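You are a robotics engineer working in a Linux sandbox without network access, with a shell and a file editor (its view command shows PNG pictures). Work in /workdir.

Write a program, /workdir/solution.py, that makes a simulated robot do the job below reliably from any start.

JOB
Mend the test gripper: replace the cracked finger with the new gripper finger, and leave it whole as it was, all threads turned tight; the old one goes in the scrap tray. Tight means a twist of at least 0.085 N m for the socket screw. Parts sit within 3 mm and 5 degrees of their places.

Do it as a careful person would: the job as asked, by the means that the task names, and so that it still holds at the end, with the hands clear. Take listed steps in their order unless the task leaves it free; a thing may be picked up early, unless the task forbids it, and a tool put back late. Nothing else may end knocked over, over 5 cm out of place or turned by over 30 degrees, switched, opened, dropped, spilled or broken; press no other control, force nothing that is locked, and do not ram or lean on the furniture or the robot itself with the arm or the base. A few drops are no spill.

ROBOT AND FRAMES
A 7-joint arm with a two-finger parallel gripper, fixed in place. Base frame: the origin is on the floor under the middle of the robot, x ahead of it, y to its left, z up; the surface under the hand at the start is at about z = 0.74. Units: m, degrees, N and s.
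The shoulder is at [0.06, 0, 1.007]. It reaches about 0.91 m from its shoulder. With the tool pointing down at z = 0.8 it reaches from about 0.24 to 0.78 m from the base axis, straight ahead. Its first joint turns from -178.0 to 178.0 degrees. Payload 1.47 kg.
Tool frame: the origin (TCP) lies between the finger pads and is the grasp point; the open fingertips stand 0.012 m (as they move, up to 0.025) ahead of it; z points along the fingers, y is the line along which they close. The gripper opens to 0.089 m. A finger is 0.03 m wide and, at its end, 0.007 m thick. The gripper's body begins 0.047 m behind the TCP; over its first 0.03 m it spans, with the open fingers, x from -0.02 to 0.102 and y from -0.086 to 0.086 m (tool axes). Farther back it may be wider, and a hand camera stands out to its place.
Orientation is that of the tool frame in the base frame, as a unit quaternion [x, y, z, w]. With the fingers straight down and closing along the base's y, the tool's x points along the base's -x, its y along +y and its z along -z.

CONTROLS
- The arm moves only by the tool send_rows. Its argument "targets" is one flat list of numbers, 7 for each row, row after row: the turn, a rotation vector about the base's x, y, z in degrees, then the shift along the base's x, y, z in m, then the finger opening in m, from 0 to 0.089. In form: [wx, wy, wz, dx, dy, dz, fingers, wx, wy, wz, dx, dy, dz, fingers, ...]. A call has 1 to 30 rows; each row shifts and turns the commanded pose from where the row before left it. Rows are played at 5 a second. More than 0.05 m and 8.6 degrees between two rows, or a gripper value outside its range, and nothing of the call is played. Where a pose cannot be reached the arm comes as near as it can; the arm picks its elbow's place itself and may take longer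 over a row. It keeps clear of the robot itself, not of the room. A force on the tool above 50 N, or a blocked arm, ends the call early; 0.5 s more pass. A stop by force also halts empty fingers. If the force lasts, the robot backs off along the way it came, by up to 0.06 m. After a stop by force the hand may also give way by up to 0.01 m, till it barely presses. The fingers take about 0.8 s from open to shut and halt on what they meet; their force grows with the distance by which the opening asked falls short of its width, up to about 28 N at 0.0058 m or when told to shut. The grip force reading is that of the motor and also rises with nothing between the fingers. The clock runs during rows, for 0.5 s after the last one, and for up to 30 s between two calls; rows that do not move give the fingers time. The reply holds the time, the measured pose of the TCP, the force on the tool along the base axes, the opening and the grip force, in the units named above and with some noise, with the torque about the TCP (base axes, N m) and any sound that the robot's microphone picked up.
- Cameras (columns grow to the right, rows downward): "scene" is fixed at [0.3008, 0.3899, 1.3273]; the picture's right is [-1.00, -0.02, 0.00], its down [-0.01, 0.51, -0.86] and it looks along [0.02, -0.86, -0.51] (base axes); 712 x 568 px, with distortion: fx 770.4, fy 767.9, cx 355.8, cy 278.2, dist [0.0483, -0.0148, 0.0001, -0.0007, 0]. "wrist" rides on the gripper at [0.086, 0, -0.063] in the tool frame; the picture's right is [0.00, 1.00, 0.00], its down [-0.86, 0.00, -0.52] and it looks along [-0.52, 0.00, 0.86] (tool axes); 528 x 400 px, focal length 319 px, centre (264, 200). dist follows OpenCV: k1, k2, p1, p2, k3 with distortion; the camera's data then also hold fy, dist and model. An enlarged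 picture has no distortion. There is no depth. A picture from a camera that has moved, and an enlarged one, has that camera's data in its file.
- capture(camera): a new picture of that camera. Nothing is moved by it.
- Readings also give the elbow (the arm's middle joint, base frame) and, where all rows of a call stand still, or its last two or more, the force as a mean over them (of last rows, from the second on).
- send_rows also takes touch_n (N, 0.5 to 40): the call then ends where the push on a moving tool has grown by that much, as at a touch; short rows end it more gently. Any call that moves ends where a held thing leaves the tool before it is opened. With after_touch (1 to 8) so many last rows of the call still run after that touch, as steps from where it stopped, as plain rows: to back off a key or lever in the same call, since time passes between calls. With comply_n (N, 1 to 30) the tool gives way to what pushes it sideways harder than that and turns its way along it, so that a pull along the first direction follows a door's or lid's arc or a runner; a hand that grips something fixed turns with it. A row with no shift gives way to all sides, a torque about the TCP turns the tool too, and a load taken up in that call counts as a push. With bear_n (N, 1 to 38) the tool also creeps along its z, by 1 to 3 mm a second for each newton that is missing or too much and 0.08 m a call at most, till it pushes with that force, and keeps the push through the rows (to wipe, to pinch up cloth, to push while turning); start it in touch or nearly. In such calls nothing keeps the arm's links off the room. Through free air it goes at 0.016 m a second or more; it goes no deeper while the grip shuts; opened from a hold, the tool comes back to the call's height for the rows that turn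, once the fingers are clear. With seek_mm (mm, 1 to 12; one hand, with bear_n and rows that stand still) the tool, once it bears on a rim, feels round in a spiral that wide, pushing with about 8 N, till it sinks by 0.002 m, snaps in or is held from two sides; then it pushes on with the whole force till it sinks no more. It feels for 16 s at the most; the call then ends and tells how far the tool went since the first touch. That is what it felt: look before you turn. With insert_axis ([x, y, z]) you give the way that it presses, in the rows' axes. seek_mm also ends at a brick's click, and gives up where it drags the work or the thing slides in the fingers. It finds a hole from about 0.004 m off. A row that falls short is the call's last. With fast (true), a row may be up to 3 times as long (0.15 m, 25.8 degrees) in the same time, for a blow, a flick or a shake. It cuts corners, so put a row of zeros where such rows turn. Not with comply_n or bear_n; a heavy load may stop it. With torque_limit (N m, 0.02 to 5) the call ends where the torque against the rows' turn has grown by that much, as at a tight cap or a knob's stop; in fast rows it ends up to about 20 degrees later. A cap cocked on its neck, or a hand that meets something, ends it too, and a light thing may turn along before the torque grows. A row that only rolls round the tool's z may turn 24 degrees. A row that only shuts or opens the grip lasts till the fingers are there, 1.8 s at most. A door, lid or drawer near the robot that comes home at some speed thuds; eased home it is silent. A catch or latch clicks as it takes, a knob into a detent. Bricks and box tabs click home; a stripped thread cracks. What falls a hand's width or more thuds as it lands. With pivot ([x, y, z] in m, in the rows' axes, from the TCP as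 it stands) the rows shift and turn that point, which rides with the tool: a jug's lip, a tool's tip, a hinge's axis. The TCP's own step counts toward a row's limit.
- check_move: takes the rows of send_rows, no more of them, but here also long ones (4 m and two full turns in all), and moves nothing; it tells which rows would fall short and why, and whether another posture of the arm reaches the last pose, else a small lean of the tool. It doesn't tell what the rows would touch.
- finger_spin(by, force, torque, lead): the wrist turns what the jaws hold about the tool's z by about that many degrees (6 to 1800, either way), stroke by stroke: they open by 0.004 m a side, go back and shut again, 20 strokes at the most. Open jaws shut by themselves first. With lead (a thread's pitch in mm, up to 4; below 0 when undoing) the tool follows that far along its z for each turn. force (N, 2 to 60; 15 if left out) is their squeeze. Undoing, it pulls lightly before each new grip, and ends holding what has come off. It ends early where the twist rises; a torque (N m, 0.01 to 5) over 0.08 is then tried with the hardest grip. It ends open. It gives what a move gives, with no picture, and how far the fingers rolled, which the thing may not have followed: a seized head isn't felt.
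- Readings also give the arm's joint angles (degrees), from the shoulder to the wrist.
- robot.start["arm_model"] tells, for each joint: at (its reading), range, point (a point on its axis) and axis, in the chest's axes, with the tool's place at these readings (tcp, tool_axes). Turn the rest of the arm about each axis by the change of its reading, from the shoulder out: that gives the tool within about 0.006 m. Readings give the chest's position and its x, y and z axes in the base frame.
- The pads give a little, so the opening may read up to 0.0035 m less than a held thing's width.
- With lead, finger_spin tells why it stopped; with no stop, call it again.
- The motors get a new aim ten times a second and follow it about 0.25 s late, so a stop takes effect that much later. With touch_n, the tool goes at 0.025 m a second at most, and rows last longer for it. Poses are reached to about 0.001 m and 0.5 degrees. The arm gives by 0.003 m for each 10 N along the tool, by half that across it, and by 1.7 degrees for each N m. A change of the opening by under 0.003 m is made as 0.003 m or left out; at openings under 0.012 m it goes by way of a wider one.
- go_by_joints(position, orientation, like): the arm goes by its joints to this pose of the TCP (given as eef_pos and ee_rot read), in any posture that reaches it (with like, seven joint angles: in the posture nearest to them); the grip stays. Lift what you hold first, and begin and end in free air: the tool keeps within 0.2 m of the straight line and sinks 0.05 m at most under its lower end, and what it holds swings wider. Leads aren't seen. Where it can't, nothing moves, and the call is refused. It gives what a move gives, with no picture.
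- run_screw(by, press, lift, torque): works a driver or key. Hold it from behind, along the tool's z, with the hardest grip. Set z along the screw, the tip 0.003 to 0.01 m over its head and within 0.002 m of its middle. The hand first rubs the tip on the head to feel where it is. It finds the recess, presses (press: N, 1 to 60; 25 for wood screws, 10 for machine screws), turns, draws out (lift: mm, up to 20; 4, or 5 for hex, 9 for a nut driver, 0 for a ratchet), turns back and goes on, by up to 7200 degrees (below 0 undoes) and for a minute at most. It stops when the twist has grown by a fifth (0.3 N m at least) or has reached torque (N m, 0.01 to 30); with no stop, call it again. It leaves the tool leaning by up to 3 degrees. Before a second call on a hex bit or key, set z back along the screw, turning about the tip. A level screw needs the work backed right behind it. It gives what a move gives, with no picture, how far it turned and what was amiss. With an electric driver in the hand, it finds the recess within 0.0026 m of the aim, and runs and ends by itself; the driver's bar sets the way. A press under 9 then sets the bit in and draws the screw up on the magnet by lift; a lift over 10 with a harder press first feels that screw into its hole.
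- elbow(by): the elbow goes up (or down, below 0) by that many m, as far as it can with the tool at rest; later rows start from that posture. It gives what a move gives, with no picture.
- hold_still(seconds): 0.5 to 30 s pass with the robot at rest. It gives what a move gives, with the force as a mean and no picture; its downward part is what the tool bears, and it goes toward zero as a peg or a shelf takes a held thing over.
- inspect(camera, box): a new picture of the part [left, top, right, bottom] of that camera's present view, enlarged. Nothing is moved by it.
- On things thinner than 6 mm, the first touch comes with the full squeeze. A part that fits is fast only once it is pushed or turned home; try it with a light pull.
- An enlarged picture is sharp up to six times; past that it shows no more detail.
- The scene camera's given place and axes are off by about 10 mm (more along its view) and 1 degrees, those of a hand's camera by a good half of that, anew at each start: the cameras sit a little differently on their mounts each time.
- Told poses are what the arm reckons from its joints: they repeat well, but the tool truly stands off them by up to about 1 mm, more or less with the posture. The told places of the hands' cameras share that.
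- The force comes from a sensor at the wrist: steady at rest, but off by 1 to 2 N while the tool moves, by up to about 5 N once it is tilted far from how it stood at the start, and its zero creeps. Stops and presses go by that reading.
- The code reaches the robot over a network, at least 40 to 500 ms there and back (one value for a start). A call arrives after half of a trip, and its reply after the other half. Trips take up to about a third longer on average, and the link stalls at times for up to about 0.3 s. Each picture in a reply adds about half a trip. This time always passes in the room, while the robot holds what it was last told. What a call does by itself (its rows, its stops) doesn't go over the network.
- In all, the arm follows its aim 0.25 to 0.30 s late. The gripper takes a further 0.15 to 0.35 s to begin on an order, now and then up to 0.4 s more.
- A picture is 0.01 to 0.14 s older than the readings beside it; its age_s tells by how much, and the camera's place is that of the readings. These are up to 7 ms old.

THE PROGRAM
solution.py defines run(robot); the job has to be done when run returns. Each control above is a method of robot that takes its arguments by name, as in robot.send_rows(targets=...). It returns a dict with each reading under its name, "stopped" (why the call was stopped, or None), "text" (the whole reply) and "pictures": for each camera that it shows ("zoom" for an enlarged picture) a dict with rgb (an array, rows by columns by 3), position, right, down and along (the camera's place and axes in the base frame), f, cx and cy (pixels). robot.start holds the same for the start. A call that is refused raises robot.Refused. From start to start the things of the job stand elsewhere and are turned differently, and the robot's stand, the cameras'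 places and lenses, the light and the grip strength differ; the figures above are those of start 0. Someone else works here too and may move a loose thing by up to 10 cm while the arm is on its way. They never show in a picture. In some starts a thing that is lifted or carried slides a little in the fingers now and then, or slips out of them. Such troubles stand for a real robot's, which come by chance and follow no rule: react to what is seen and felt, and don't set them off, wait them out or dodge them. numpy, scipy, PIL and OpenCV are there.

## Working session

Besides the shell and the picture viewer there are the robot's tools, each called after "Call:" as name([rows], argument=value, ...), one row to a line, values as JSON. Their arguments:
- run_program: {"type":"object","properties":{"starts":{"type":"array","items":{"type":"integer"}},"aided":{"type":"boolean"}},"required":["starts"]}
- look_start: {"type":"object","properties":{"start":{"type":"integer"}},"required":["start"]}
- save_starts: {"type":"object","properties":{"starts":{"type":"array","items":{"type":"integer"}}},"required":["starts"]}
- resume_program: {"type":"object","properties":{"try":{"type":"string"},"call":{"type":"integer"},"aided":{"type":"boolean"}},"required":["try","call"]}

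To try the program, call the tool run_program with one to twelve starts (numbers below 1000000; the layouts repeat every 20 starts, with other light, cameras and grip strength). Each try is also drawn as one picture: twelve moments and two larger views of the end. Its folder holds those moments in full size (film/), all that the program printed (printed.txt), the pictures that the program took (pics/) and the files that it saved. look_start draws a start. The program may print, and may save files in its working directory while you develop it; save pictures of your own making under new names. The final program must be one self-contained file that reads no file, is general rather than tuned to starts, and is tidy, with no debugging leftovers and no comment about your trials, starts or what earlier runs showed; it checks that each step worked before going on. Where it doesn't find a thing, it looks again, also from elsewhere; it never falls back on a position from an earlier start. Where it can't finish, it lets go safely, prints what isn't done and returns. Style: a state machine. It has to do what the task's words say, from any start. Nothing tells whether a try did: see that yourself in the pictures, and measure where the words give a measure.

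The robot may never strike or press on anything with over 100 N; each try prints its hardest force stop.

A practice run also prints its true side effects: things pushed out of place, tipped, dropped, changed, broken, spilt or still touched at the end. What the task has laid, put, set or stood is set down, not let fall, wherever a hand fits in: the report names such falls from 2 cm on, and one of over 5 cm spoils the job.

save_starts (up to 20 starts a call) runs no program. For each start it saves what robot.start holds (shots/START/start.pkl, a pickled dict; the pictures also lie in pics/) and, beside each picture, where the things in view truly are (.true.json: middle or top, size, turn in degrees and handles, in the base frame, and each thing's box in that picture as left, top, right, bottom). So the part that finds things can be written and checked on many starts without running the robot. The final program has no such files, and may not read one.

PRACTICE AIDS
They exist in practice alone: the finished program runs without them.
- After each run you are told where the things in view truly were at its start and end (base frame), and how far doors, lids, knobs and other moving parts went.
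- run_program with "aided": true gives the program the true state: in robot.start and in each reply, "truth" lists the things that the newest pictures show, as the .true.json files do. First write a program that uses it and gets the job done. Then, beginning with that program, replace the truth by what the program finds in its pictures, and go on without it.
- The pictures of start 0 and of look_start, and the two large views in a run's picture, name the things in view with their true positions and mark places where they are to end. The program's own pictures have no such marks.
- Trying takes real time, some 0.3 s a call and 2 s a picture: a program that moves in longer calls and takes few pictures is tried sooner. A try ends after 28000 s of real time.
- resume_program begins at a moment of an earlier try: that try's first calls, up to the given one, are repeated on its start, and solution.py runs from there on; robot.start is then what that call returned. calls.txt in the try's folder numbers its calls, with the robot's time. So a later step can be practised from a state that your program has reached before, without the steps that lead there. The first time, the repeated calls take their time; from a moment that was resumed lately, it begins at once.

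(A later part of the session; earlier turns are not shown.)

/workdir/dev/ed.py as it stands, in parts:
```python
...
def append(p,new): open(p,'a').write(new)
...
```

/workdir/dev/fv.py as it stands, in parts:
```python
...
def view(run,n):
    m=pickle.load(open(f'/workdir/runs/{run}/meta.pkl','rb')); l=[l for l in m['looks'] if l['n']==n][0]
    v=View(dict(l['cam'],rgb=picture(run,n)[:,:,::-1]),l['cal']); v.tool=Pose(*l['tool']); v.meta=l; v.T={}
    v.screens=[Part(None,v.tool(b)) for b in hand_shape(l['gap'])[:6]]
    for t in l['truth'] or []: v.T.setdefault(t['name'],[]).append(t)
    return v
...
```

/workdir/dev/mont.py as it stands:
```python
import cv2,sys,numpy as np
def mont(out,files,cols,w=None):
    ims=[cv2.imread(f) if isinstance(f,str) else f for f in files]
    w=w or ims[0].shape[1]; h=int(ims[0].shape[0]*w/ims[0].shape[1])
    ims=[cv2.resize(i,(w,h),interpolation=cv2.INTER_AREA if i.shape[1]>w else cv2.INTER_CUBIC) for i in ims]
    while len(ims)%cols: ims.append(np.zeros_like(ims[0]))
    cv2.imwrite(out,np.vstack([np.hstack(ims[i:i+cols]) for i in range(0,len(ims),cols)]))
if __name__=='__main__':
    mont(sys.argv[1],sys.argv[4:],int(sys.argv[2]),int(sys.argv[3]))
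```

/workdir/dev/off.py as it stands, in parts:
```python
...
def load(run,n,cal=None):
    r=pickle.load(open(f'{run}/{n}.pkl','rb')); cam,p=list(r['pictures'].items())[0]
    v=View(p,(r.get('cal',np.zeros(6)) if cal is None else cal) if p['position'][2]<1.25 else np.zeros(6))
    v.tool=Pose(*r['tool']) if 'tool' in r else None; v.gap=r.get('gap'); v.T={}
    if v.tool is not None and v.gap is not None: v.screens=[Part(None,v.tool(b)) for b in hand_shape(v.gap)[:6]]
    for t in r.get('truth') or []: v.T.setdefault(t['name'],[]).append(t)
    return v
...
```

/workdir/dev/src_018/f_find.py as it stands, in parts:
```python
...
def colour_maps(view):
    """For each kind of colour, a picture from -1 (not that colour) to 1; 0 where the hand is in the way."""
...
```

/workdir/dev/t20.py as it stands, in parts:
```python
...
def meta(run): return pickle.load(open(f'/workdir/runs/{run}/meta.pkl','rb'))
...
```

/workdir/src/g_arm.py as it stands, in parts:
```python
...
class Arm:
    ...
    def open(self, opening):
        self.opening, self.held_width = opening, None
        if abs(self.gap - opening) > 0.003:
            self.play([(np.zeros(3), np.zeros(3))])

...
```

Call:
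run_program(starts=[59,61,45,55,64,46,47,48,49,50,52,54], aided=true)

```text
start 59: the program ran to its end; ended at 901 s after 467 calls; force stops 0; side effects: none; picture: runs/019_start59/film.png
truly, at the start (base frame, m): gripper finger middle [0.559, 0.039, 0.75], turned 123.0 degrees; socket screw middle [0.568, 0.194, 0.773], turned -45.0 degrees; socket screw middle [0.549, 0.176, 0.773], turned -45.0 degrees; cracked finger middle [0.531, 0.161, 0.778], turned -45.0 degrees; scrap top [0.4, 0.315, 0.744], turned -45.0 degrees; scrap tray middle [0.4, 0.315, 0.754], turned -45.0 degrees
truly, at the end (base frame, m): gripper finger middle [0.53, 0.161, 0.778], turned -45.0 degrees; socket screw middle [0.568, 0.194, 0.773], turned -162.0 degrees; socket screw middle [0.549, 0.176, 0.773], turned -122.0 degrees; cracked finger middle [0.399, 0.317, 0.754], turned -45.0 degrees; scrap top [0.4, 0.315, 0.744], turned -45.0 degrees; hex key middle [0.753, 0.176, 0.797], turned 151.0 degrees; scrap tray middle [0.4, 0.315, 0.754], turned -45.0 degrees; tool block middle [0.731, 0.189, 0.756], turned -29.0 degrees; leaflet middle [0.774, 0.426, 0.873], turned -41.0 degrees; plug-in relay middle [0.258, 0.407, 0.758], turned -45.0 degrees
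done
t 900.6 calls 467

start 61: the program ran to its end; ended at 718 s after 428 calls; force stops 0; side effects: none; picture: runs/019_start61/film.png
truly, at the start (base frame, m): gripper finger middle [0.332, 0.534, 0.75], turned -96.0 degrees; socket screw middle [0.214, 0.639, 0.773], turned 0.0 degrees; socket screw middle [0.214, 0.613, 0.773], turned 0.0 degrees; cracked finger middle [0.212, 0.589, 0.778], turned 0.0 degrees; scrap top [0.01, 0.605, 0.744], turned 0.0 degrees; scrap tray middle [0.01, 0.605, 0.754], turned 0.0 degrees; hex key middle [0.36, 0.664, 0.797], turned -7.0 degrees; tool block middle [0.334, 0.669, 0.756], turned -7.0 degrees; plug-in relay middle [-0.155, 0.57, 0.758], turned 0.0 degrees; plug-in relay middle [-0.155, 0.638, 0.758], turned 0.0 degrees; processor card middle [-0.148, 0.723, 0.776], turned 0.0 degrees; card stand middle [-0.148, 0.725, 0.748], turned 0.0 degrees
truly, at the end (base frame, m): gripper finger middle [0.212, 0.589, 0.778], turned 0.0 degrees; socket screw middle [0.214, 0.639, 0.773], turned -119.0 degrees; socket screw middle [0.214, 0.613, 0.773], turned 175.0 degrees; cracked finger middle [0.009, 0.606, 0.754], turned 0.0 degrees; scrap top [0.01, 0.605, 0.744], turned 0.0 degrees; hex key middle [0.357, 0.661, 0.797], turned 172.0 degrees; tool block middle [0.333, 0.667, 0.756], turned -8.0 degrees; scrap tray middle [0.01, 0.605, 0.754], turned 0.0 degrees; leaflet middle [0.268, 0.922, 0.873], turned 12.0 degrees; plug-in relay middle [-0.155, 0.57, 0.758], turned 0.0 degrees
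done
t 718.3 calls 428

start 45: the program ran to its end; ended at 673 s after 352 calls; force stops 0; side effects: none; picture: runs/019_start45/film.png
truly, at the start (base frame, m): gripper finger middle [0.475, 0.235, 0.75], turned -126.0 degrees; socket screw middle [0.426, 0.407, 0.773], turned -45.0 degrees; socket screw middle [0.408, 0.388, 0.773], turned -45.0 degrees; cracked finger middle [0.389, 0.373, 0.778], turned -45.0 degrees; scrap top [0.258, 0.527, 0.744], turned -45.0 degrees; scrap tray middle [0.258, 0.527, 0.754], turned -45.0 degrees; plug-in relay middle [0.117, 0.619, 0.758], turned -45.0 degrees; plug-in relay middle [0.165, 0.667, 0.758], turned -45.0 degrees; hex key middle [0.536, 0.279, 0.797], turned -41.0 degrees; processor card middle [0.229, 0.722, 0.776], turned -45.0 degrees; tool block middle [0.517, 0.297, 0.756], turned -41.0 degrees; card stand middle [0.231, 0.723, 0.748], turned -45.0 degrees
truly, at the end (base frame, m): gripper finger middle [0.46, 0.197, 0.75], turned 166.0 degrees; socket screw middle [0.426, 0.407, 0.778], turned -12.0 degrees; socket screw middle [0.298, 0.276, 0.744], turned 89.0 degrees; cracked finger middle [0.389, 0.373, 0.778], turned -45.0 degrees; scrap top [0.258, 0.527, 0.744], turned -45.0 degrees; hex key middle [0.536, 0.28, 0.797], turned 139.0 degrees; tool block middle [0.517, 0.297, 0.756], turned -42.0 degrees; scrap tray middle [0.258, 0.527, 0.754], turned -45.0 degrees; leaflet middle [0.646, 0.539, 0.873], turned -43.0 degrees
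turn_new: it slipped out of the fingers
turn_new: it slipped out of the fingers
insert_screw: it slipped out of the fingers
check_thing: the front screw is not where it seemed to be
check_thing: the front screw is not to be seen
check_thing: the front screw is not where it seemed to be
check_thing: the front screw is not where it seemed to be
check_thing: the front screw is not to be seen
check_thing: the front screw is not where it seemed to be
check_thing: the front screw is not where it seemed to be
check_thing: the front screw is not where it seemed to be
check_thing: the front screw is not to be seen
check_thing: the front screw is not where it seemed to be
not done: the cracked finger is not in the scrap tray
not done: the new finger is not fitted
not done: the front screw is not tight in the new finger
not done: the rear screw is not tight in the new finger
t 673.3 calls 352

start 55: the program ran to its end; ended at 783 s after 462 calls; force stops 0; side effects: none; picture: runs/019_start55/film.png
truly, at the start (base frame, m): gripper finger middle [0.548, 0.119, 0.75], turned -86.0 degrees; socket screw middle [0.568, 0.336, 0.773], turned -45.0 degrees; socket screw middle [0.549, 0.317, 0.773], turned -45.0 degrees; cracked finger middle [0.531, 0.302, 0.778], turned -45.0 degrees; scrap top [0.4, 0.456, 0.744], turned -45.0 degrees; hex key middle [0.664, 0.152, 0.797], turned -48.0 degrees
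truly, at the end (base frame, m): gripper finger middle [0.531, 0.303, 0.778], turned -45.0 degrees; socket screw middle [0.568, 0.336, 0.773], turned -160.0 degrees; socket screw middle [0.549, 0.317, 0.773], turned 130.0 degrees; cracked finger middle [0.399, 0.458, 0.754], turned -45.0 degrees; scrap top [0.4, 0.456, 0.744], turned -45.0 degrees; hex key middle [0.665, 0.152, 0.797], turned -49.0 degrees; tool block middle [0.647, 0.172, 0.756], turned -49.0 degrees; scrap tray middle [0.4, 0.456, 0.754], turned -45.0 degrees
undo: the key did not go into the front screw
done
t 782.5 calls 462

start 64: the program ran to its end; ended at 772 s after 438 calls; force stops 0; side effects: none; picture: runs/019_start64/film.png
truly, at the start (base frame, m): gripper finger middle [0.171, -0.567, 0.75], turned 162.0 degrees; socket screw middle [0.336, -0.497, 0.773], turned -135.0 degrees; socket screw middle [0.317, -0.479, 0.773], turned -135.0 degrees; cracked finger middle [0.302, -0.46, 0.778], turned -135.0 degrees; scrap top [0.456, -0.329, 0.744], turned -135.0 degrees; hex key middle [0.314, -0.708, 0.797], turned -135.0 degrees; tool block middle [0.333, -0.69, 0.756], turned -135.0 degrees; scrap tray middle [0.456, -0.329, 0.754], turned -135.0 degrees
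truly, at the end (base frame, m): gripper finger middle [0.303, -0.46, 0.778], turned -135.0 degrees; socket screw middle [0.336, -0.497, 0.773], turned 86.0 degrees; socket screw middle [0.317, -0.479, 0.773], turned -161.0 degrees; cracked finger middle [0.457, -0.331, 0.754], turned -135.0 degrees; scrap top [0.456, -0.329, 0.744], turned -135.0 degrees; hex key middle [0.315, -0.704, 0.797], turned 40.0 degrees; scrap tray middle [0.456, -0.329, 0.754], turned -135.0 degrees; tool block middle [0.332, -0.687, 0.756], turned -137.0 degrees; plug-in relay middle [0.548, -0.187, 0.758], turned -135.0 degrees
done
t 772.3 calls 438

start 46: the program ran to its end; ended at 975 s after 525 calls; force stops 0; side effects: none; picture: runs/019_start46/film.png
truly, at the start (base frame, m): gripper finger middle [0.474, 0.246, 0.75], turned -57.0 degrees; socket screw middle [0.462, 0.442, 0.773], turned -45.0 degrees; socket screw middle [0.443, 0.424, 0.773], turned -45.0 degrees; cracked finger middle [0.425, 0.408, 0.778], turned -45.0 degrees; scrap top [0.293, 0.562, 0.744], turned -45.0 degrees; motor driver middle [0.074, 0.619, 0.753], turned -45.0 degrees; plug-in relay middle [0.152, 0.654, 0.758], turned -45.0 degrees; scrap tray middle [0.293, 0.562, 0.754], turned -45.0 degrees; plug-in relay middle [0.2, 0.702, 0.758], turned -45.0 degrees; processor card middle [0.265, 0.757, 0.776], turned -45.0 degrees; card stand middle [0.267, 0.759, 0.748], turned -45.0 degrees
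truly, at the end (base frame, m): gripper finger middle [0.425, 0.409, 0.778], turned -45.0 degrees; socket screw middle [0.462, 0.442, 0.773], turned -162.0 degrees; socket screw middle [0.443, 0.424, 0.773], turned 149.0 degrees; cracked finger middle [0.294, 0.564, 0.754], turned -46.0 degrees; scrap top [0.293, 0.562, 0.744], turned -45.0 degrees; hex key middle [0.575, 0.338, 0.797], turned 131.0 degrees; tool block middle [0.56, 0.358, 0.756], turned -49.0 degrees; scrap tray middle [0.293, 0.562, 0.754], turned -45.0 degrees; leaflet middle [0.616, 0.619, 0.873], turned -46.0 degrees
tighten: it slipped out of the fingers
solution.py:2077: RuntimeWarning: invalid value encountered in arccos
  spy(Workplace, 'take', lambda s, r, t, *a: f"{t.name} hold {mm(s.hold.p)} {lean(s.hold.R)} pitch {np.degrees(np.arccos(-s.arm.pose.R[2, 2])):.0f} {true_hold(s)}")
done
t 974.5 calls 525

start 47: the program ran to its end; ended at 986 s after 398 calls; force stops 0; side effects: none; picture: runs/019_start47/film.png
truly, at the start (base frame, m): gripper finger middle [0.118, -0.479, 0.75], turned -153.0 degrees; socket screw middle [0.3, -0.462, 0.773], turned -135.0 degrees; socket screw middle [0.282, -0.443, 0.773], turned -135.0 degrees; cracked finger middle [0.267, -0.425, 0.778], turned -135.0 degrees; scrap top [0.421, -0.294, 0.744], turned -135.0 degrees; motor driver middle [0.477, -0.074, 0.753], turned -135.0 degrees; plug-in relay middle [0.513, -0.152, 0.758], turned -135.0 degrees; motor driver middle [0.527, -0.025, 0.755], turned -135.0 degrees; plug-in relay middle [0.561, -0.2, 0.758], turned -135.0 degrees; scrap tray middle [0.421, -0.294, 0.754], turned -135.0 degrees; motor driver middle [0.576, 0.025, 0.753], turned -135.0 degrees; processor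 card middle [0.615, -0.265, 0.776], turned -135.0 degrees
truly, at the end (base frame, m): gripper finger middle [0.118, -0.479, 0.75], turned -153.0 degrees; socket screw middle [0.186, -0.314, 0.744], turned 88.0 degrees; socket screw middle [0.127, -0.502, 0.75], turned -34.0 degrees; cracked finger middle [0.267, -0.425, 0.778], turned -135.0 degrees; scrap top [0.421, -0.294, 0.744], turned -135.0 degrees; hex key middle [0.225, -0.644, 0.797], turned -118.0 degrees; scrap tray middle [0.421, -0.294, 0.754], turned -135.0 degrees; tool block middle [0.237, -0.622, 0.756], turned -118.0 degrees; leaflet middle [0.575, -0.56, 0.873], turned -143.0 degrees
insert_screw: it slipped out of the fingers
check_thing: the rear screw is not to be seen
check_thing: the rear screw is not where it seemed to be
fetch_stray: the fingers did not get hold of the rear screw
check_thing: the rear screw is not where it seemed to be
fetch_stray: the fingers did not get hold of the rear screw
check_thing: the rear screw is not where it seemed to be
fetch_stray: the fingers did not get hold of the rear screw
check_thing: the rear screw is not where it seemed to be
check_thing: the rear screw is not where it seemed to be
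check_thing: the rear screw is not where it seemed to be
check_thing: the rear screw is not to be seen
check_thing: the rear screw is not where it seemed to be
fetch_stray: the fingers did not get hold of the rear screw
check_thing: the rear screw is not where it seemed to be
check_thing: the rear screw is not where it seemed to be
check_thing: the rear screw is not where it seemed to be
check_thing: the rear screw is not to be seen
check_thing: the rear screw is not where it seemed to be
fetch_stray: the hand cannot get at the rear screw
fetch_stray: the hand cannot get at the rear screw
fetch_stray: the hand cannot get at the rear screw
fetch_stray: the hand cannot get at the rear screw
fetch_stray: the hand cannot get at the rear screw
fetch_stray: the hand cannot get at the rear screw
not done: the cracked finger is not in the scrap tray
not done: the new finger is not fitted
not done: the front screw is not tight in the new finger
not done: the rear screw is not tight in the new finger
t 985.4 calls 398

start 48: the program ran to its end; ended at 744 s after 451 calls; force stops 0; side effects: none; picture: runs/019_start48/film.png
truly, at the start (base frame, m): gripper finger middle [0.373, -0.229, 0.75], turned -35.0 degrees; socket screw middle [0.489, -0.064, 0.773], turned -90.0 degrees; socket screw middle [0.463, -0.064, 0.773], turned -90.0 degrees; cracked finger middle [0.439, -0.061, 0.778], turned -90.0 degrees; scrap top [0.455, 0.14, 0.744], turned -90.0 degrees; hex key middle [0.499, -0.257, 0.797], turned -100.0 degrees; scrap tray middle [0.455, 0.14, 0.754], turned -90.0 degrees; tool block middle [0.505, -0.232, 0.756], turned -100.0 degrees
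truly, at the end (base frame, m): gripper finger middle [0.438, -0.061, 0.778], turned -90.0 degrees; socket screw middle [0.489, -0.064, 0.773], turned 141.0 degrees; socket screw middle [0.463, -0.064, 0.773], turned -103.0 degrees; cracked finger middle [0.455, 0.139, 0.754], turned -90.0 degrees; scrap top [0.455, 0.14, 0.744], turned -90.0 degrees; hex key middle [0.5, -0.258, 0.797], turned 79.0 degrees; tool block middle [0.505, -0.232, 0.756], turned -101.0 degrees; scrap tray middle [0.455, 0.14, 0.754], turned -90.0 degrees; leaflet middle [0.779, -0.094, 0.873], turned -89.0 degrees
solution.py:2077: RuntimeWarning: invalid value encountered in arccos
  spy(Workplace, 'take', lambda s, r, t, *a: f"{t.name} hold {mm(s.hold.p)} {lean(s.hold.R)} pitch {np.degrees(np.arccos(-s.arm.pose.R[2, 2])):.0f} {true_hold(s)}")
done
t 743.8 calls 451

start 49: the program ran to its end; ended at 793 s after 451 calls; force stops 0; side effects: none; picture: runs/019_start49/film.png
truly, at the start (base frame, m): gripper finger middle [0.575, 0.046, 0.75], turned -171.0 degrees; socket screw middle [0.568, 0.265, 0.773], turned -45.0 degrees; socket screw middle [0.549, 0.247, 0.773], turned -45.0 degrees; cracked finger middle [0.531, 0.232, 0.778], turned -45.0 degrees; scrap top [0.4, 0.385, 0.744], turned -45.0 degrees; plug-in relay middle [0.258, 0.477, 0.758], turned -45.0 degrees; plug-in relay middle [0.306, 0.525, 0.758], turned -45.0 degrees; motor driver middle [0.18, 0.442, 0.753], turned -45.0 degrees; processor card middle [0.371, 0.58, 0.776], turned -45.0 degrees; scrap tray middle [0.4, 0.385, 0.754], turned -45.0 degrees; card stand middle [0.373, 0.582, 0.748], turned -45.0 degrees
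truly, at the end (base frame, m): gripper finger middle [0.531, 0.232, 0.778], turned -45.0 degrees; socket screw middle [0.568, 0.265, 0.773], turned -176.0 degrees; socket screw middle [0.549, 0.247, 0.773], turned 132.0 degrees; cracked finger middle [0.401, 0.388, 0.754], turned -45.0 degrees; scrap top [0.4, 0.385, 0.744], turned -45.0 degrees; scrap tray middle [0.4, 0.385, 0.754], turned -45.0 degrees; leaflet middle [0.788, 0.391, 0.873], turned -59.0 degrees
done
t 793.0 calls 451

start 50: the program ran to its end; ended at 723 s after 438 calls; force stops 0; side effects: none; picture: runs/019_start50/film.png
truly, at the start (base frame, m): gripper finger middle [0.094, -0.467, 0.75], turned 85.0 degrees; socket screw middle [0.23, -0.462, 0.773], turned -135.0 degrees; socket screw middle [0.211, -0.443, 0.773], turned -135.0 degrees; cracked finger middle [0.196, -0.425, 0.778], turned -135.0 degrees; scrap top [0.35, -0.293, 0.744], turned -135.0 degrees; scrap tray middle [0.35, -0.293, 0.754], turned -135.0 degrees; plug-in relay middle [0.442, -0.152, 0.758], turned -135.0 degrees; processor card middle [0.545, -0.265, 0.776], turned -135.0 degrees; plug-in relay middle [0.49, -0.2, 0.758], turned -135.0 degrees; motor driver middle [0.407, -0.074, 0.753], turned -135.0 degrees; card stand middle [0.547, -0.267, 0.748], turned -135.0 degrees; motor driver middle [0.456, -0.025, 0.755], turned -135.0 degrees
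truly, at the end (base frame, m): gripper finger middle [0.196, -0.425, 0.778], turned -135.0 degrees; socket screw middle [0.23, -0.462, 0.773], turned 69.0 degrees; socket screw middle [0.211, -0.443, 0.773], turned -163.0 degrees; cracked finger middle [0.352, -0.292, 0.754], turned -135.0 degrees; scrap top [0.35, -0.293, 0.744], turned -135.0 degrees; hex key middle [0.153, -0.605, 0.797], turned -139.0 degrees; tool block middle [0.171, -0.588, 0.756], turned -138.0 degrees; scrap tray middle [0.35, -0.293, 0.754], turned -135.0 degrees; leaflet middle [0.347, -0.665, 0.873], turned -146.0 degrees
done
t 723.4 calls 438

start 52: the program ran to its end; ended at 798 s after 490 calls; force stops 0; side effects: none; picture: runs/019_start52/film.png
truly, at the start (base frame, m): gripper finger middle [0.339, 0.273, 0.75], turned 27.0 degrees; socket screw middle [0.462, 0.371, 0.773], turned -45.0 degrees; socket screw middle [0.443, 0.353, 0.773], turned -45.0 degrees; cracked finger middle [0.425, 0.338, 0.778], turned -45.0 degrees; scrap top [0.293, 0.491, 0.744], turned -45.0 degrees; motor driver middle [0.074, 0.548, 0.753], turned -45.0 degrees; plug-in relay middle [0.152, 0.583, 0.758], turned -45.0 degrees; scrap tray middle [0.293, 0.491, 0.754], turned -45.0 degrees; plug-in relay middle [0.2, 0.631, 0.758], turned -45.0 degrees; processor card middle [0.265, 0.686, 0.776], turned -45.0 degrees; card stand middle [0.267, 0.688, 0.748], turned -45.0 degrees
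truly, at the end (base frame, m): gripper finger middle [0.425, 0.338, 0.778], turned -45.0 degrees; socket screw middle [0.462, 0.371, 0.773], turned 145.0 degrees; socket screw middle [0.443, 0.353, 0.773], turned -98.0 degrees; cracked finger middle [0.295, 0.493, 0.754], turned -46.0 degrees; scrap top [0.293, 0.491, 0.744], turned -45.0 degrees; hex key middle [0.567, 0.192, 0.797], turned 165.0 degrees; tool block middle [0.542, 0.197, 0.756], turned -15.0 degrees; scrap tray middle [0.293, 0.491, 0.754], turned -45.0 degrees; leaflet middle [0.61, 0.624, 0.873], turned -30.0 degrees; plug-in relay middle [0.152, 0.583, 0.758], turned -45.0 degrees
done
t 797.7 calls 490

start 54: the program ran to its end; ended at 830 s after 434 calls; force stops 0; side effects: none; picture: runs/019_start54/film.png
truly, at the start (base frame, m): gripper finger middle [0.529, -0.325, 0.75], turned -38.0 degrees; socket screw middle [0.639, -0.164, 0.773], turned -90.0 degrees; socket screw middle [0.613, -0.164, 0.773], turned -90.0 degrees; cracked finger middle [0.589, -0.161, 0.778], turned -90.0 degrees; scrap top [0.605, 0.04, 0.744], turned -90.0 degrees; hex key middle [0.667, -0.334, 0.797], turned -68.0 degrees; tool block middle [0.659, -0.309, 0.756], turned -68.0 degrees
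truly, at the end (base frame, m): gripper finger middle [0.589, -0.161, 0.778], turned -90.0 degrees; socket screw middle [0.639, -0.164, 0.773], turned 155.0 degrees; socket screw middle [0.613, -0.164, 0.773], turned -163.0 degrees; cracked finger middle [0.607, 0.04, 0.754], turned -90.0 degrees; scrap top [0.605, 0.04, 0.744], turned -90.0 degrees; hex key middle [0.667, -0.333, 0.797], turned 112.0 degrees; tool block middle [0.658, -0.309, 0.756], turned -68.0 degrees; scrap tray middle [0.605, 0.04, 0.754], turned -90.0 degrees; leaflet middle [0.903, -0.079, 0.873], turned -90.0 degrees
done
t 830.3 calls 434
```

```bash
cd /workdir; cp solution.py dev/sol_019.py; grep -n "INSERT_SCREW" runs/019_start45/notes.txt | head -1; awk '/INSERT_SCREW/{f=1} f' runs/019_start45/notes.txt | cut -c1-190 | head -40
```

```text
93:[272 t465] INSERT_SCREW
[272 t465] INSERT_SCREW
[273 t470] !! Dropped it slipped out of the fingers q0.76 s0.96
[273 t470] EMPTY_HAND
[280 t488] CHECK_THING
[285 t497]    spot the front screw [-18.0, 1.8, 30.0] y-49 n72
[290 t510] !! Trouble the front screw is not where it seemed to be q0.58 s0.26
[290 t510] CHECK_THING
[295 t528] !! Trouble the front screw is not to be seen q0.58 s0.26
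[295 t528] CHECK_THING
[300 t540] !! Trouble the front screw is not where it seemed to be q0.34 s0.26
[300 t540] CHECK_THING
[304 t547]    spot the front screw [-18.5, -1.4, 38.0] y-41 n72
[309 t557] !! Trouble the front screw is not where it seemed to be q0.43 s0.33
[309 t557] CHECK_THING
[314 t576] !! Trouble the front screw is not to be seen q0.43 s0.26
[314 t576] CHECK_THING
[319 t589] !! Trouble the front screw is not where it seemed to be q0.31 s0.26
[319 t589] CHECK_THING
[324 t596]    spot the front screw [-18.4, 2.1, 22.0] y29 n72
[329 t607] !! Trouble the front screw is not where it seemed to be q0.54 s0.33
[329 t607] CHECK_THING
[334 t626]    spot the front screw [-15.0, -5.0, 46.0] y31 n72
[339 t636] !! Trouble the front screw is not where it seemed to be q0.58 s0.29
[339 t636] CHECK_THING
[345 t657] !! Trouble the front screw is not to be seen q0.58 s0.26
[345 t657] CHECK_THING
[350 t669] !! Trouble the front screw is not where it seemed to be q0.35 s0.26
[350 t669] CLEAR_HAND
```

```bash
cd /workdir; awk '/slipped/{f=1} f' runs/019_start47/notes.txt | cut -c1-170 | grep -v "CHECK_THING" | head -48; cat dev/drops.py | head -30; cat dev/lg.py; cat dev/fv.py
```

```text
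[227 t459] !! Dropped it slipped out of the fingers q0.88 s0.83
[227 t459] EMPTY_HAND
[240 t493] !! Trouble the rear screw is not to be seen q0.88 s0.28
[245 t508] !! Trouble the rear screw is not where it seemed to be q0.34 s0.28
[249 t516]    spot the rear screw [18.0, 2.0, 30.0] y57 n72
[254 t528]    locate the rear screw mid [26.0, -29.6, 113.4] true [-80.9, -150.5, 10.0] tilt 0 up [-0.13, 0.91, 0.4] y178.3 q0.69
[254 t528]    screw_place astray
[254 t528] FETCH_STRAY
[261 t556] !! Trouble the fingers did not get hold of the rear screw q0.69 s0.33
[266 t567] !! Trouble the rear screw is not where it seemed to be q0.37 s0.33
[270 t574]    spot the rear screw [18.9, 1.9, 30.0] y69 n72
[274 t585]    locate the rear screw mid [28.3, 8.8, 60.6] true [-80.9, -150.5, 10.0] tilt 0 up [-0.41, 0.91, 0.03] y179.8 q0.69
[274 t585]    screw_place astray
[274 t585] FETCH_STRAY
[280 t612] !! Trouble the fingers did not get hold of the rear screw q0.69 s0.38
[286 t623] !! Trouble the rear screw is not where it seemed to be q0.50 s0.38
[290 t630]    spot the rear screw [18.9, 4.1, 22.0] y119 n72
[294 t642]    locate the rear screw mid [24.0, -20.8, 79.3] true [-80.9, -150.5, 10.0] tilt 0 up [-0.08, 0.99, -0.15] y3.2 q0.66
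[294 t642]    screw_place astray
[294 t642] FETCH_STRAY
[301 t672] !! Trouble the fingers did not get hold of the rear screw q0.66 s0.34
[306 t682] !! Trouble the rear screw is not where it seemed to be q0.29 s0.34
[310 t689]    spot the rear screw [15.3, -4.8, 46.0] y49 n72
[314 t700] !! Trouble the rear screw is not where it seemed to be q0.57 s0.35
[319 t721]    spot the rear screw [18.9, 2.3, 30.0] y57 n72
[324 t734] !! Trouble the rear screw is not where it seemed to be q0.57 s0.26
[329 t759] !! Trouble the rear screw is not to be seen q0.57 s0.28
[333 t771] !! Trouble the rear screw is not where it seemed to be q0.31 s0.28
[338 t781]    spot the rear screw [18.9, -1.2, 30.0] y119 n72
[343 t794]    locate the rear screw mid [18.5, -43.6, 136.5] true [-80.9, -150.5, 10.0] tilt 0 up [-0.53, 0.78, 0.34] y71.1 q0.61
[343 t794]    screw_place astray
[343 t794] FETCH_STRAY
[353 t830] !! Trouble the fingers did not get hold of the rear screw q0.61 s0.37
[358 t842] !! Trouble the rear screw is not where it seemed to be q0.21 s0.37
[362 t849]    spot the rear screw [18.4, 2.0, 30.0] y69 n72
[366 t860] !! Trouble the rear screw is not where it seemed to be q0.59 s0.33
[371 t882]    spot the rear screw [17.8, -5.6, 46.0] y69 n72
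[375 t892] !! Trouble the rear screw is not where it seemed to be q0.56 s0.40
[381 t914] !! Trouble the rear screw is not to be seen q0.56 s0.27
[387 t929] !! Trouble the rear screw is not where it seemed to be q0.20 s0.27
[392 t939]    spot the rear screw [18.4, 2.0, 30.0] y69 n72
[396 t950]    locate the rear screw mid [25.0, 8.3, 32.6] true [-80.9, -150.5, 10.0] tilt 0 up [0.54, 0.66, 0.52] y-150.6 q0.67
[396 t950]    screw_place astray
[396 t950] FETCH_STRAY
[396 t950] !! Trouble the hand cannot get at the rear screw q0.67 s0.33
[396 t950] FETCH_STRAY
[396 t950] !! Trouble the hand cannot get at the rear screw q0.67 s0.33
[396 t950] FETCH_STRAY
# where dropped things went
exec(open('/workdir/dev/off.py').read())
for run in sorted(glob.glob(f'/workdir/runs/{sys.argv[1]}*')):
    L=[json.loads(l) for l in open(run+'/log.jsonl')]
    m=pickle.load(open(run+'/meta.pkl','rb')); fr=[l['frame'] for l in m['looks'] if l['frame']]
    if not fr: continue
    F=Pose(*fr[-1])
    for i,e in enumerate(L):
        r=e['reply']
        if 'left the tool' in r.get('text',''):
            print(run[-12:],e['n'],e['tag'],'tcp',np.round(F.local(r['eef_pos'])*1000),r['text'][:0])
            seen={}
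            for e2 in L[i+1:i+25]:
                for t in e2['reply'].get('truth',[]) or []:
                    if t['name'] in('socket screw','hex key','gripper finger'): seen[(t['name'],tuple(np.round(F.local(t['centre'])*200)))]=(e2['n'],t['name'],np.round(F.local(t['centre'])*1000).tolist(),t.get('tilt'),round(wrap(t['yaw']-F.yaw)))
            for v in seen.values(): print('    ',v)
import json,sys,numpy as np
from scipy.spatial.transform import Rotation as Rot
run=sys.argv[1]; a,b=int(sys.argv[2]),int(sys.argv[3]); names=sys.argv[4:] 
for l in open(f'/workdir/runs/{run}/log.jsonl'):
    e=json.loads(l); r=e['reply']
    if not a<=e['n']<=b or 'eef_pos' not in r: continue
    R=Rot.from_quat(r['ee_rot']).as_matrix(); p=np.array(r['eef_pos'])
    opt={k:v for k,v in e['args'].items() if k not in('targets','position','orientation','like')}
    s=f"{e['n']} {e['tag'][:12]} t{r['t']} r{len(e['args'].get('targets',[]))//7} {' '.join(f'{k[:4]}={v}' for k,v in opt.items())} p{np.round(p*1000,1).tolist()} y{np.degrees(np.arctan2(R[1,0],R[0,0])):.0f} F{r['ft_force']} T{r['wrist_torque']} g{r['finger_gap']*1000:.1f}"
    for t in r.get('truth',[]):
        for n in names:
            if n=='q': continue
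            if n.lstrip('@') in t['name']:
                c=np.array(t['centre']); s+=f" |{t['name'][:5]} {np.round(((c-p)@R if n[0]=='@' else c)*1000).astype(int).tolist()} y{t['yaw']:.0f} t{t['tilt']}"
    if 'q' in names: s+=' q'+str(r['joint angles'])
    odd=[x for x in r['text'].split('\n') if not x.startswith(('t:','eef_pos','ee_rot','ft_force','mean force','wrist_torque','finger_gap','grip_force','joint angles','elbow','joints allow','chest'))]
    print(s,' '.join(odd)[:int(__import__('os').environ.get('W',90))])
# fv.py RUN cols width n1 n2 ... : draws the last fit made with the picture of call n (n+ = best fit)
exec(open('/workdir/dev/off.py').read())
def picture(run,n):
    m=pickle.load(open(f'/workdir/runs/{run}/meta.pkl','rb')); i=[l['n'] for l in m['looks']].index(n)
    return cv2.imread([f for f in sorted(glob.glob(f'/workdir/runs/{run}/pics/*.png'),key=lambda f:int(f.split('/')[-1].split('_')[0])) if '/000_' not in f and 'scene' not in f][i])
def view(run,n):
    m=pickle.load(open(f'/workdir/runs/{run}/meta.pkl','rb')); l=[l for l in m['looks'] if l['n']==n][0]
    v=View(dict(l['cam'],rgb=picture(run,n)[:,:,::-1]),l['cal']); v.tool=Pose(*l['tool']); v.meta=l; v.T={}
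    v.screens=[Part(None,v.tool(b)) for b in hand_shape(l['gap'])[:6]]
    for t in l['truth'] or []: v.T.setdefault(t['name'],[]).append(t)
    return v
if __name__=='__main__':
    ims=[]; run=sys.argv[1]
    for a in sys.argv[4:]:
        if ':' in a: run,a=a.split(':')
        m=pickle.load(open(f'/workdir/runs/{run}/meta.pkl','rb'))
        n=int(a); im=cv2.resize(picture(run,n),None,fx=2,fy=2,interpolation=cv2.INTER_CUBIC)
        fs=[(f['share'],px) for f in m['fits'] for k,px in f['px'] if k==n]
        for f in fs[-3:]:
            for q in np.float32(f[1]): cv2.circle(im,tuple(int(round((c+0.5)*2-0.5)) for c in q),2,(0,255,255),-1)
        cv2.putText(im,f"{run[4:]} {n} {fs[-1][0]:.2f}" if fs else f'{run[4:]} {n}',(8,36),0,1.2,(255,0,255),2); ims.append(im)
    mont('/workdir/dev/m.png',ims,int(sys.argv[2]),int(sys.argv[3]))
```

```bash
cd /workdir; python3 dev/drops.py 019_start4; W=50 python3 dev/lg.py 019_start45 272 286 | cut -c1-200; python3 - <<'P'
import pickle
for r in ('019_start45','019_start47'):
    m=pickle.load(open(f'/workdir/runs/{r}/meta.pkl','rb')); print([(l['n'],l['tag'][:6]) for l in m['looks'] if 215<l['n']<300][:22])
P
```

```text
/019_start45 43 turn_new tcp [-101. -176.   54.] 
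     (60, 'gripper finger', [-87.0, -168.0, 10.0], 0, -155)
     (67, 'socket screw', [13.0, 1.0, 33.0], 0, -90)
     (67, 'socket screw', [-13.0, 1.0, 33.0], 0, -90)
     (67, 'hex key', [-1.0, -167.0, 57.0], 2, -86)
     (61, 'gripper finger', [-87.0, -167.0, 25.0], 0, -155)
     (62, 'gripper finger', [-111.0, -199.0, 29.0], 1, -89)
     (67, 'gripper finger', [-111.0, -199.0, 10.0], 0, -89)
/019_start45 79 turn_new tcp [ -99. -212.   48.] 
     (95, 'gripper finger', [-99.0, -207.0, 10.0], 0, -41)
     (103, 'socket screw', [13.0, 1.0, 33.0], 0, -90)
     (103, 'socket screw', [-13.0, 1.0, 33.0], 0, -90)
     (103, 'hex key', [-1.0, -167.0, 57.0], 2, -86)
     (96, 'gripper finger', [-99.0, -207.0, 25.0], 0, -41)
     (97, 'gripper finger', [-112.0, -170.0, 30.0], 0, 121)
     (98, 'gripper finger', [-111.0, -170.0, 10.0], 0, 121)
     (103, 'gripper finger', [-113.0, -170.0, 10.0], 0, 121)
/019_start46 384 tighten tcp [-56. -52. 161.] 
     (408, 'gripper finger', [-36.0, 2.0, 38.0], 0, -90)
     (408, 'socket screw', [13.0, -1.0, 38.0], 0, -5)
     (408, 'socket screw', [-13.0, 0.0, 33.0], 0, 104)
     (385, 'hex key', [-3.0, 42.0, 63.0], 131, -97)
     (401, 'hex key', [-37.0, 37.0, 59.0], 180, -83)
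     (402, 'hex key', [-37.0, 37.0, 74.0], 180, -83)
     (403, 'hex key', [-152.0, 53.0, 62.0], 180, 93)
     (404, 'hex key', [-170.0, 40.0, 49.0], 118, 44)
     (405, 'hex key', [-171.0, 39.0, 31.0], 117, 91)
     (408, 'hex key', [-171.0, 56.0, 8.0], 90, -90)
272 take_screw t465.1 r4 touc=9 p[410.6, 389.2, 820.2] y46 F[-0.2, 0.2, -0.2] T[-0.03, -0.03, 0.0] g9.6 
273 insert_screw t470.2 r22  p[428.5, 181.8, 810.7] y-104 F[-0.2, 0.2, -0.3] T[-0.06, -0.03, 0.01] g0.0 
274 empty_hand t479.4 r11  p[291.3, 282.9, 779.9] y-45 F[0.0, 0.4, -0.3] T[-0.08, 0.0, 0.01] g0.0 
275 empty_hand t481.6 r7 touc=3 p[291.3, 283.2, 764.1] y-45 F[0.0, 0.3, 0.2] T[-0.08, 0.0, 0.0] g0.0 stopped in row 7: the force on the tool changed by
276 empty_hand t482.4 r1  p[292.1, 282.2, 766.5] y-45 F[-0.1, 0.3, -0.3] T[-0.07, -0.02, 0.0] g0.0 
277 empty_hand t484.1 r1  p[291.4, 282.9, 766.4] y-45 F[-0.1, 0.3, -0.1] T[-0.06, -0.01, 0.01] g12.9 
278 empty_hand t485.7 r0 seco=1.0 p[291.4, 282.9, 766.4] y-45 F[0.0, 0.2, -0.2] T[-0.06, -0.01, 0.0] g12.9 
279 empty_hand t487.1 r1  p[291.4, 282.9, 766.4] y-45 F[-0.1, 0.2, -0.1] T[-0.05, -0.01, 0.0] g16.6 
280 empty_hand t488.2 r2  p[292.1, 282.7, 796.6] y-45 F[-0.1, 0.7, -0.3] T[-0.1, -0.02, 0.0] g16.6 
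281 check_thing t490.0 r1  p[292.0, 282.6, 796.3] y-45 F[0.1, 0.5, -0.2] T[-0.09, 0.02, 0.01] g88.8 
282 check_thing t494.1 r17  p[360.4, 381.5, 1049.7] y46 F[0.1, -0.6, 0.2] T[0.05, 0.02, 0.03] g88.8 
284 check_thing t497.1 r11  p[482.9, 263.0, 1049.8] y46 F[-0.1, -0.6, 0.3] T[0.04, 0.0, 0.01] g88.8 
286 check_thing t503.9 r13  p[406.3, 376.3, 899.6] y108 F[0.1, 0.4, -0.1] T[-0.07, 0.01, 0.0] g88.8 
[(221, 'undo'), (228, 'undo'), (235, 'undo'), (241, 'stow_k'), (242, 'stow_k'), (243, 'stow_k'), (253, 'check_'), (255, 'check_'), (257, 'take_s'), (259, 'take_s'), (261, 'take_s'), (263, 'take_s'), (283, 'check_'), (285, 'check_'), (287, 'check_'), (290, 'check_'), (292, 'check_'), (295, 'check_'), (297, 'check_')]
[(223, 'insert'), (224, 'insert'), (238, 'check_'), (240, 'check_'), (242, 'check_'), (245, 'check_'), (247, 'check_'), (249, 'check_'), (251, 'check_'), (254, 'check_'), (264, 'check_'), (266, 'check_'), (268, 'check_'), (270, 'check_'), (272, 'check_'), (274, 'check_'), (284, 'check_'), (286, 'check_'), (288, 'check_'), (290, 'check_'), (292, 'check_'), (294, 'check_')]
```

```bash
cd /workdir; python3 dev/fv.py 019_start45 2 640 283 285 019_start47:238 019_start47:240
```

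```text
(no output)
```

View /workdir/dev/m.png

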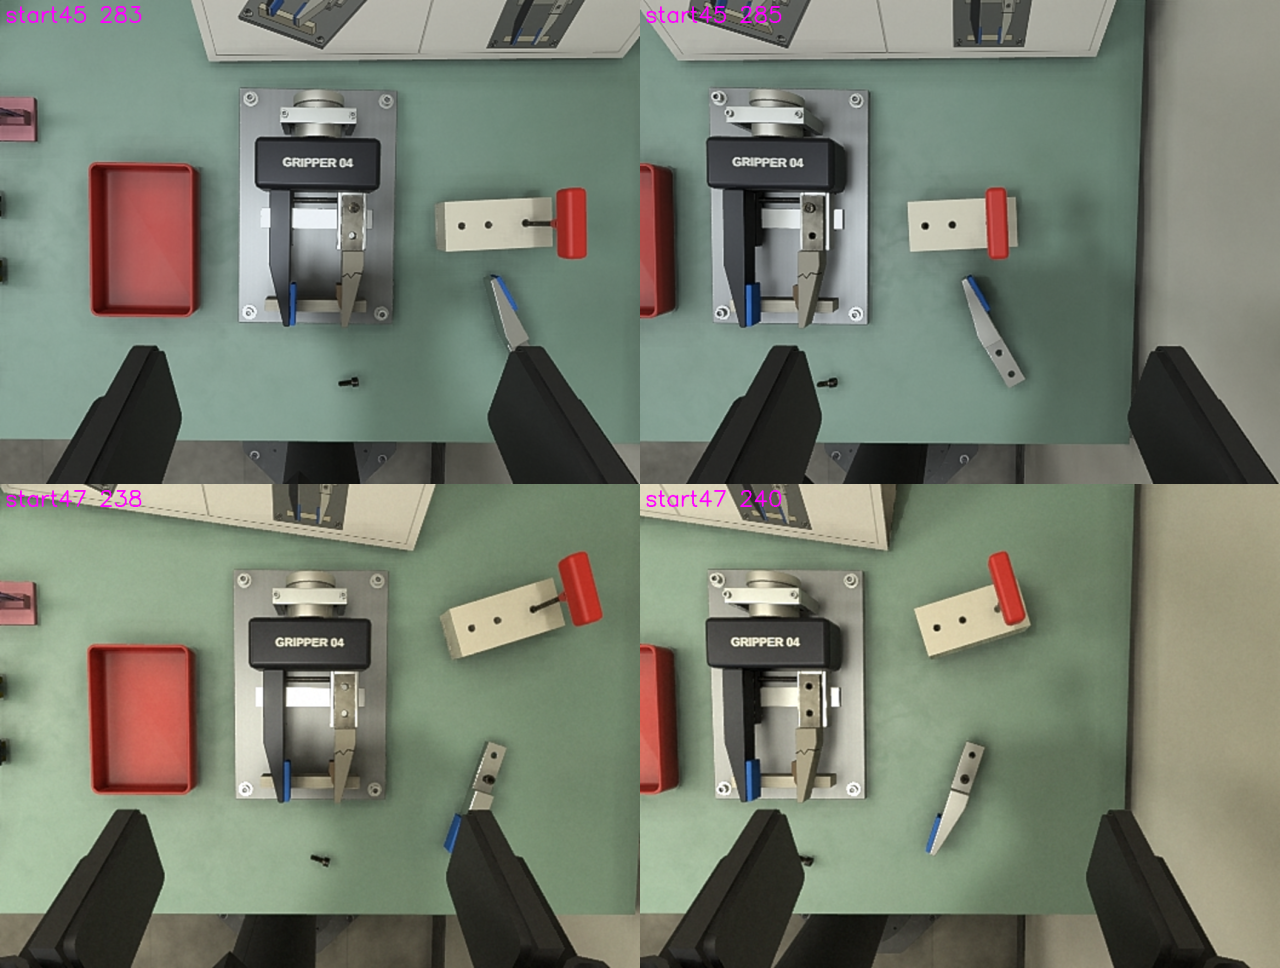

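```bash
cd /workdir; cat dev/off.py | head -30; cat > dev/sp.py <<'P'
exec(open('/workdir/dev/fv.py').read().split("if __name__")[0])
ims=[]
for run,now,then in (('019_start45',(283,285),(257,259)),('019_start47',(238,240),None)):
    m=pickle.load(open(f'/workdir/runs/{run}/meta.pkl','rb'))
    if then is None:
        ts=[l['n'] for l in m['looks'] if l['tag']=='take_screw' and l['n']<now[0]]; then=ts[-4:-2]
    for a,b in zip(now,then):
        v=view(run,a); v.earlier=view(run,b); M=colour_maps(v)
        ims.append(np.dstack([np.uint8((M['changed']+1)*127)]*3))
mont('/workdir/dev/m.png',ims,2,528)
P
python3 dev/sp.py
```

```text
# offline helpers
import glob,sys,pickle,json,time
for f in sorted(glob.glob('/workdir/src/*.py')): exec(open(f).read())
sys.path.insert(0,'/workdir/dev')
from mont import mont
def true_fixture(T):
    cf=T['cracked finger'][0]; yaw=cf['yaw']+90; f=Pose.flat([*cf['centre'][:2],BENCH],yaw)
    return Pose.flat(f(0.037,-0.003,0),yaw)
def load(run,n,cal=None):
    r=pickle.load(open(f'{run}/{n}.pkl','rb')); cam,p=list(r['pictures'].items())[0]
    v=View(p,(r.get('cal',np.zeros(6)) if cal is None else cal) if p['position'][2]<1.25 else np.zeros(6))
    v.tool=Pose(*r['tool']) if 'tool' in r else None; v.gap=r.get('gap'); v.T={}
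    if v.tool is not None and v.gap is not None: v.screens=[Part(None,v.tool(b)) for b in hand_shape(v.gap)[:6]]
    for t in r.get('truth') or []: v.T.setdefault(t['name'],[]).append(t)
    return v
def draw(v,pose=None,parts=(),k=2,hand=False):
    im=cv2.resize(np.clip(v.rgb[:,:,::-1],0,255).astype(np.uint8),None,fx=k,fy=k,interpolation=cv2.INTER_CUBIC)
    if pose is not None:
        for look,pts,n in outline(v,pose,parts):
            for q in v.project(pose(pts)) if len(pts) else []: cv2.circle(im,tuple(int(round((c+0.5)*k-0.5)) for c in q),1,(0,255,255),-1)
    for h in v.screens if hand else []: cv2.polylines(im,[np.int32((cv2.convexHull(np.float32(v.project(h.corners)))+0.5)*k)],True,(255,0,255),1)
    return im
```

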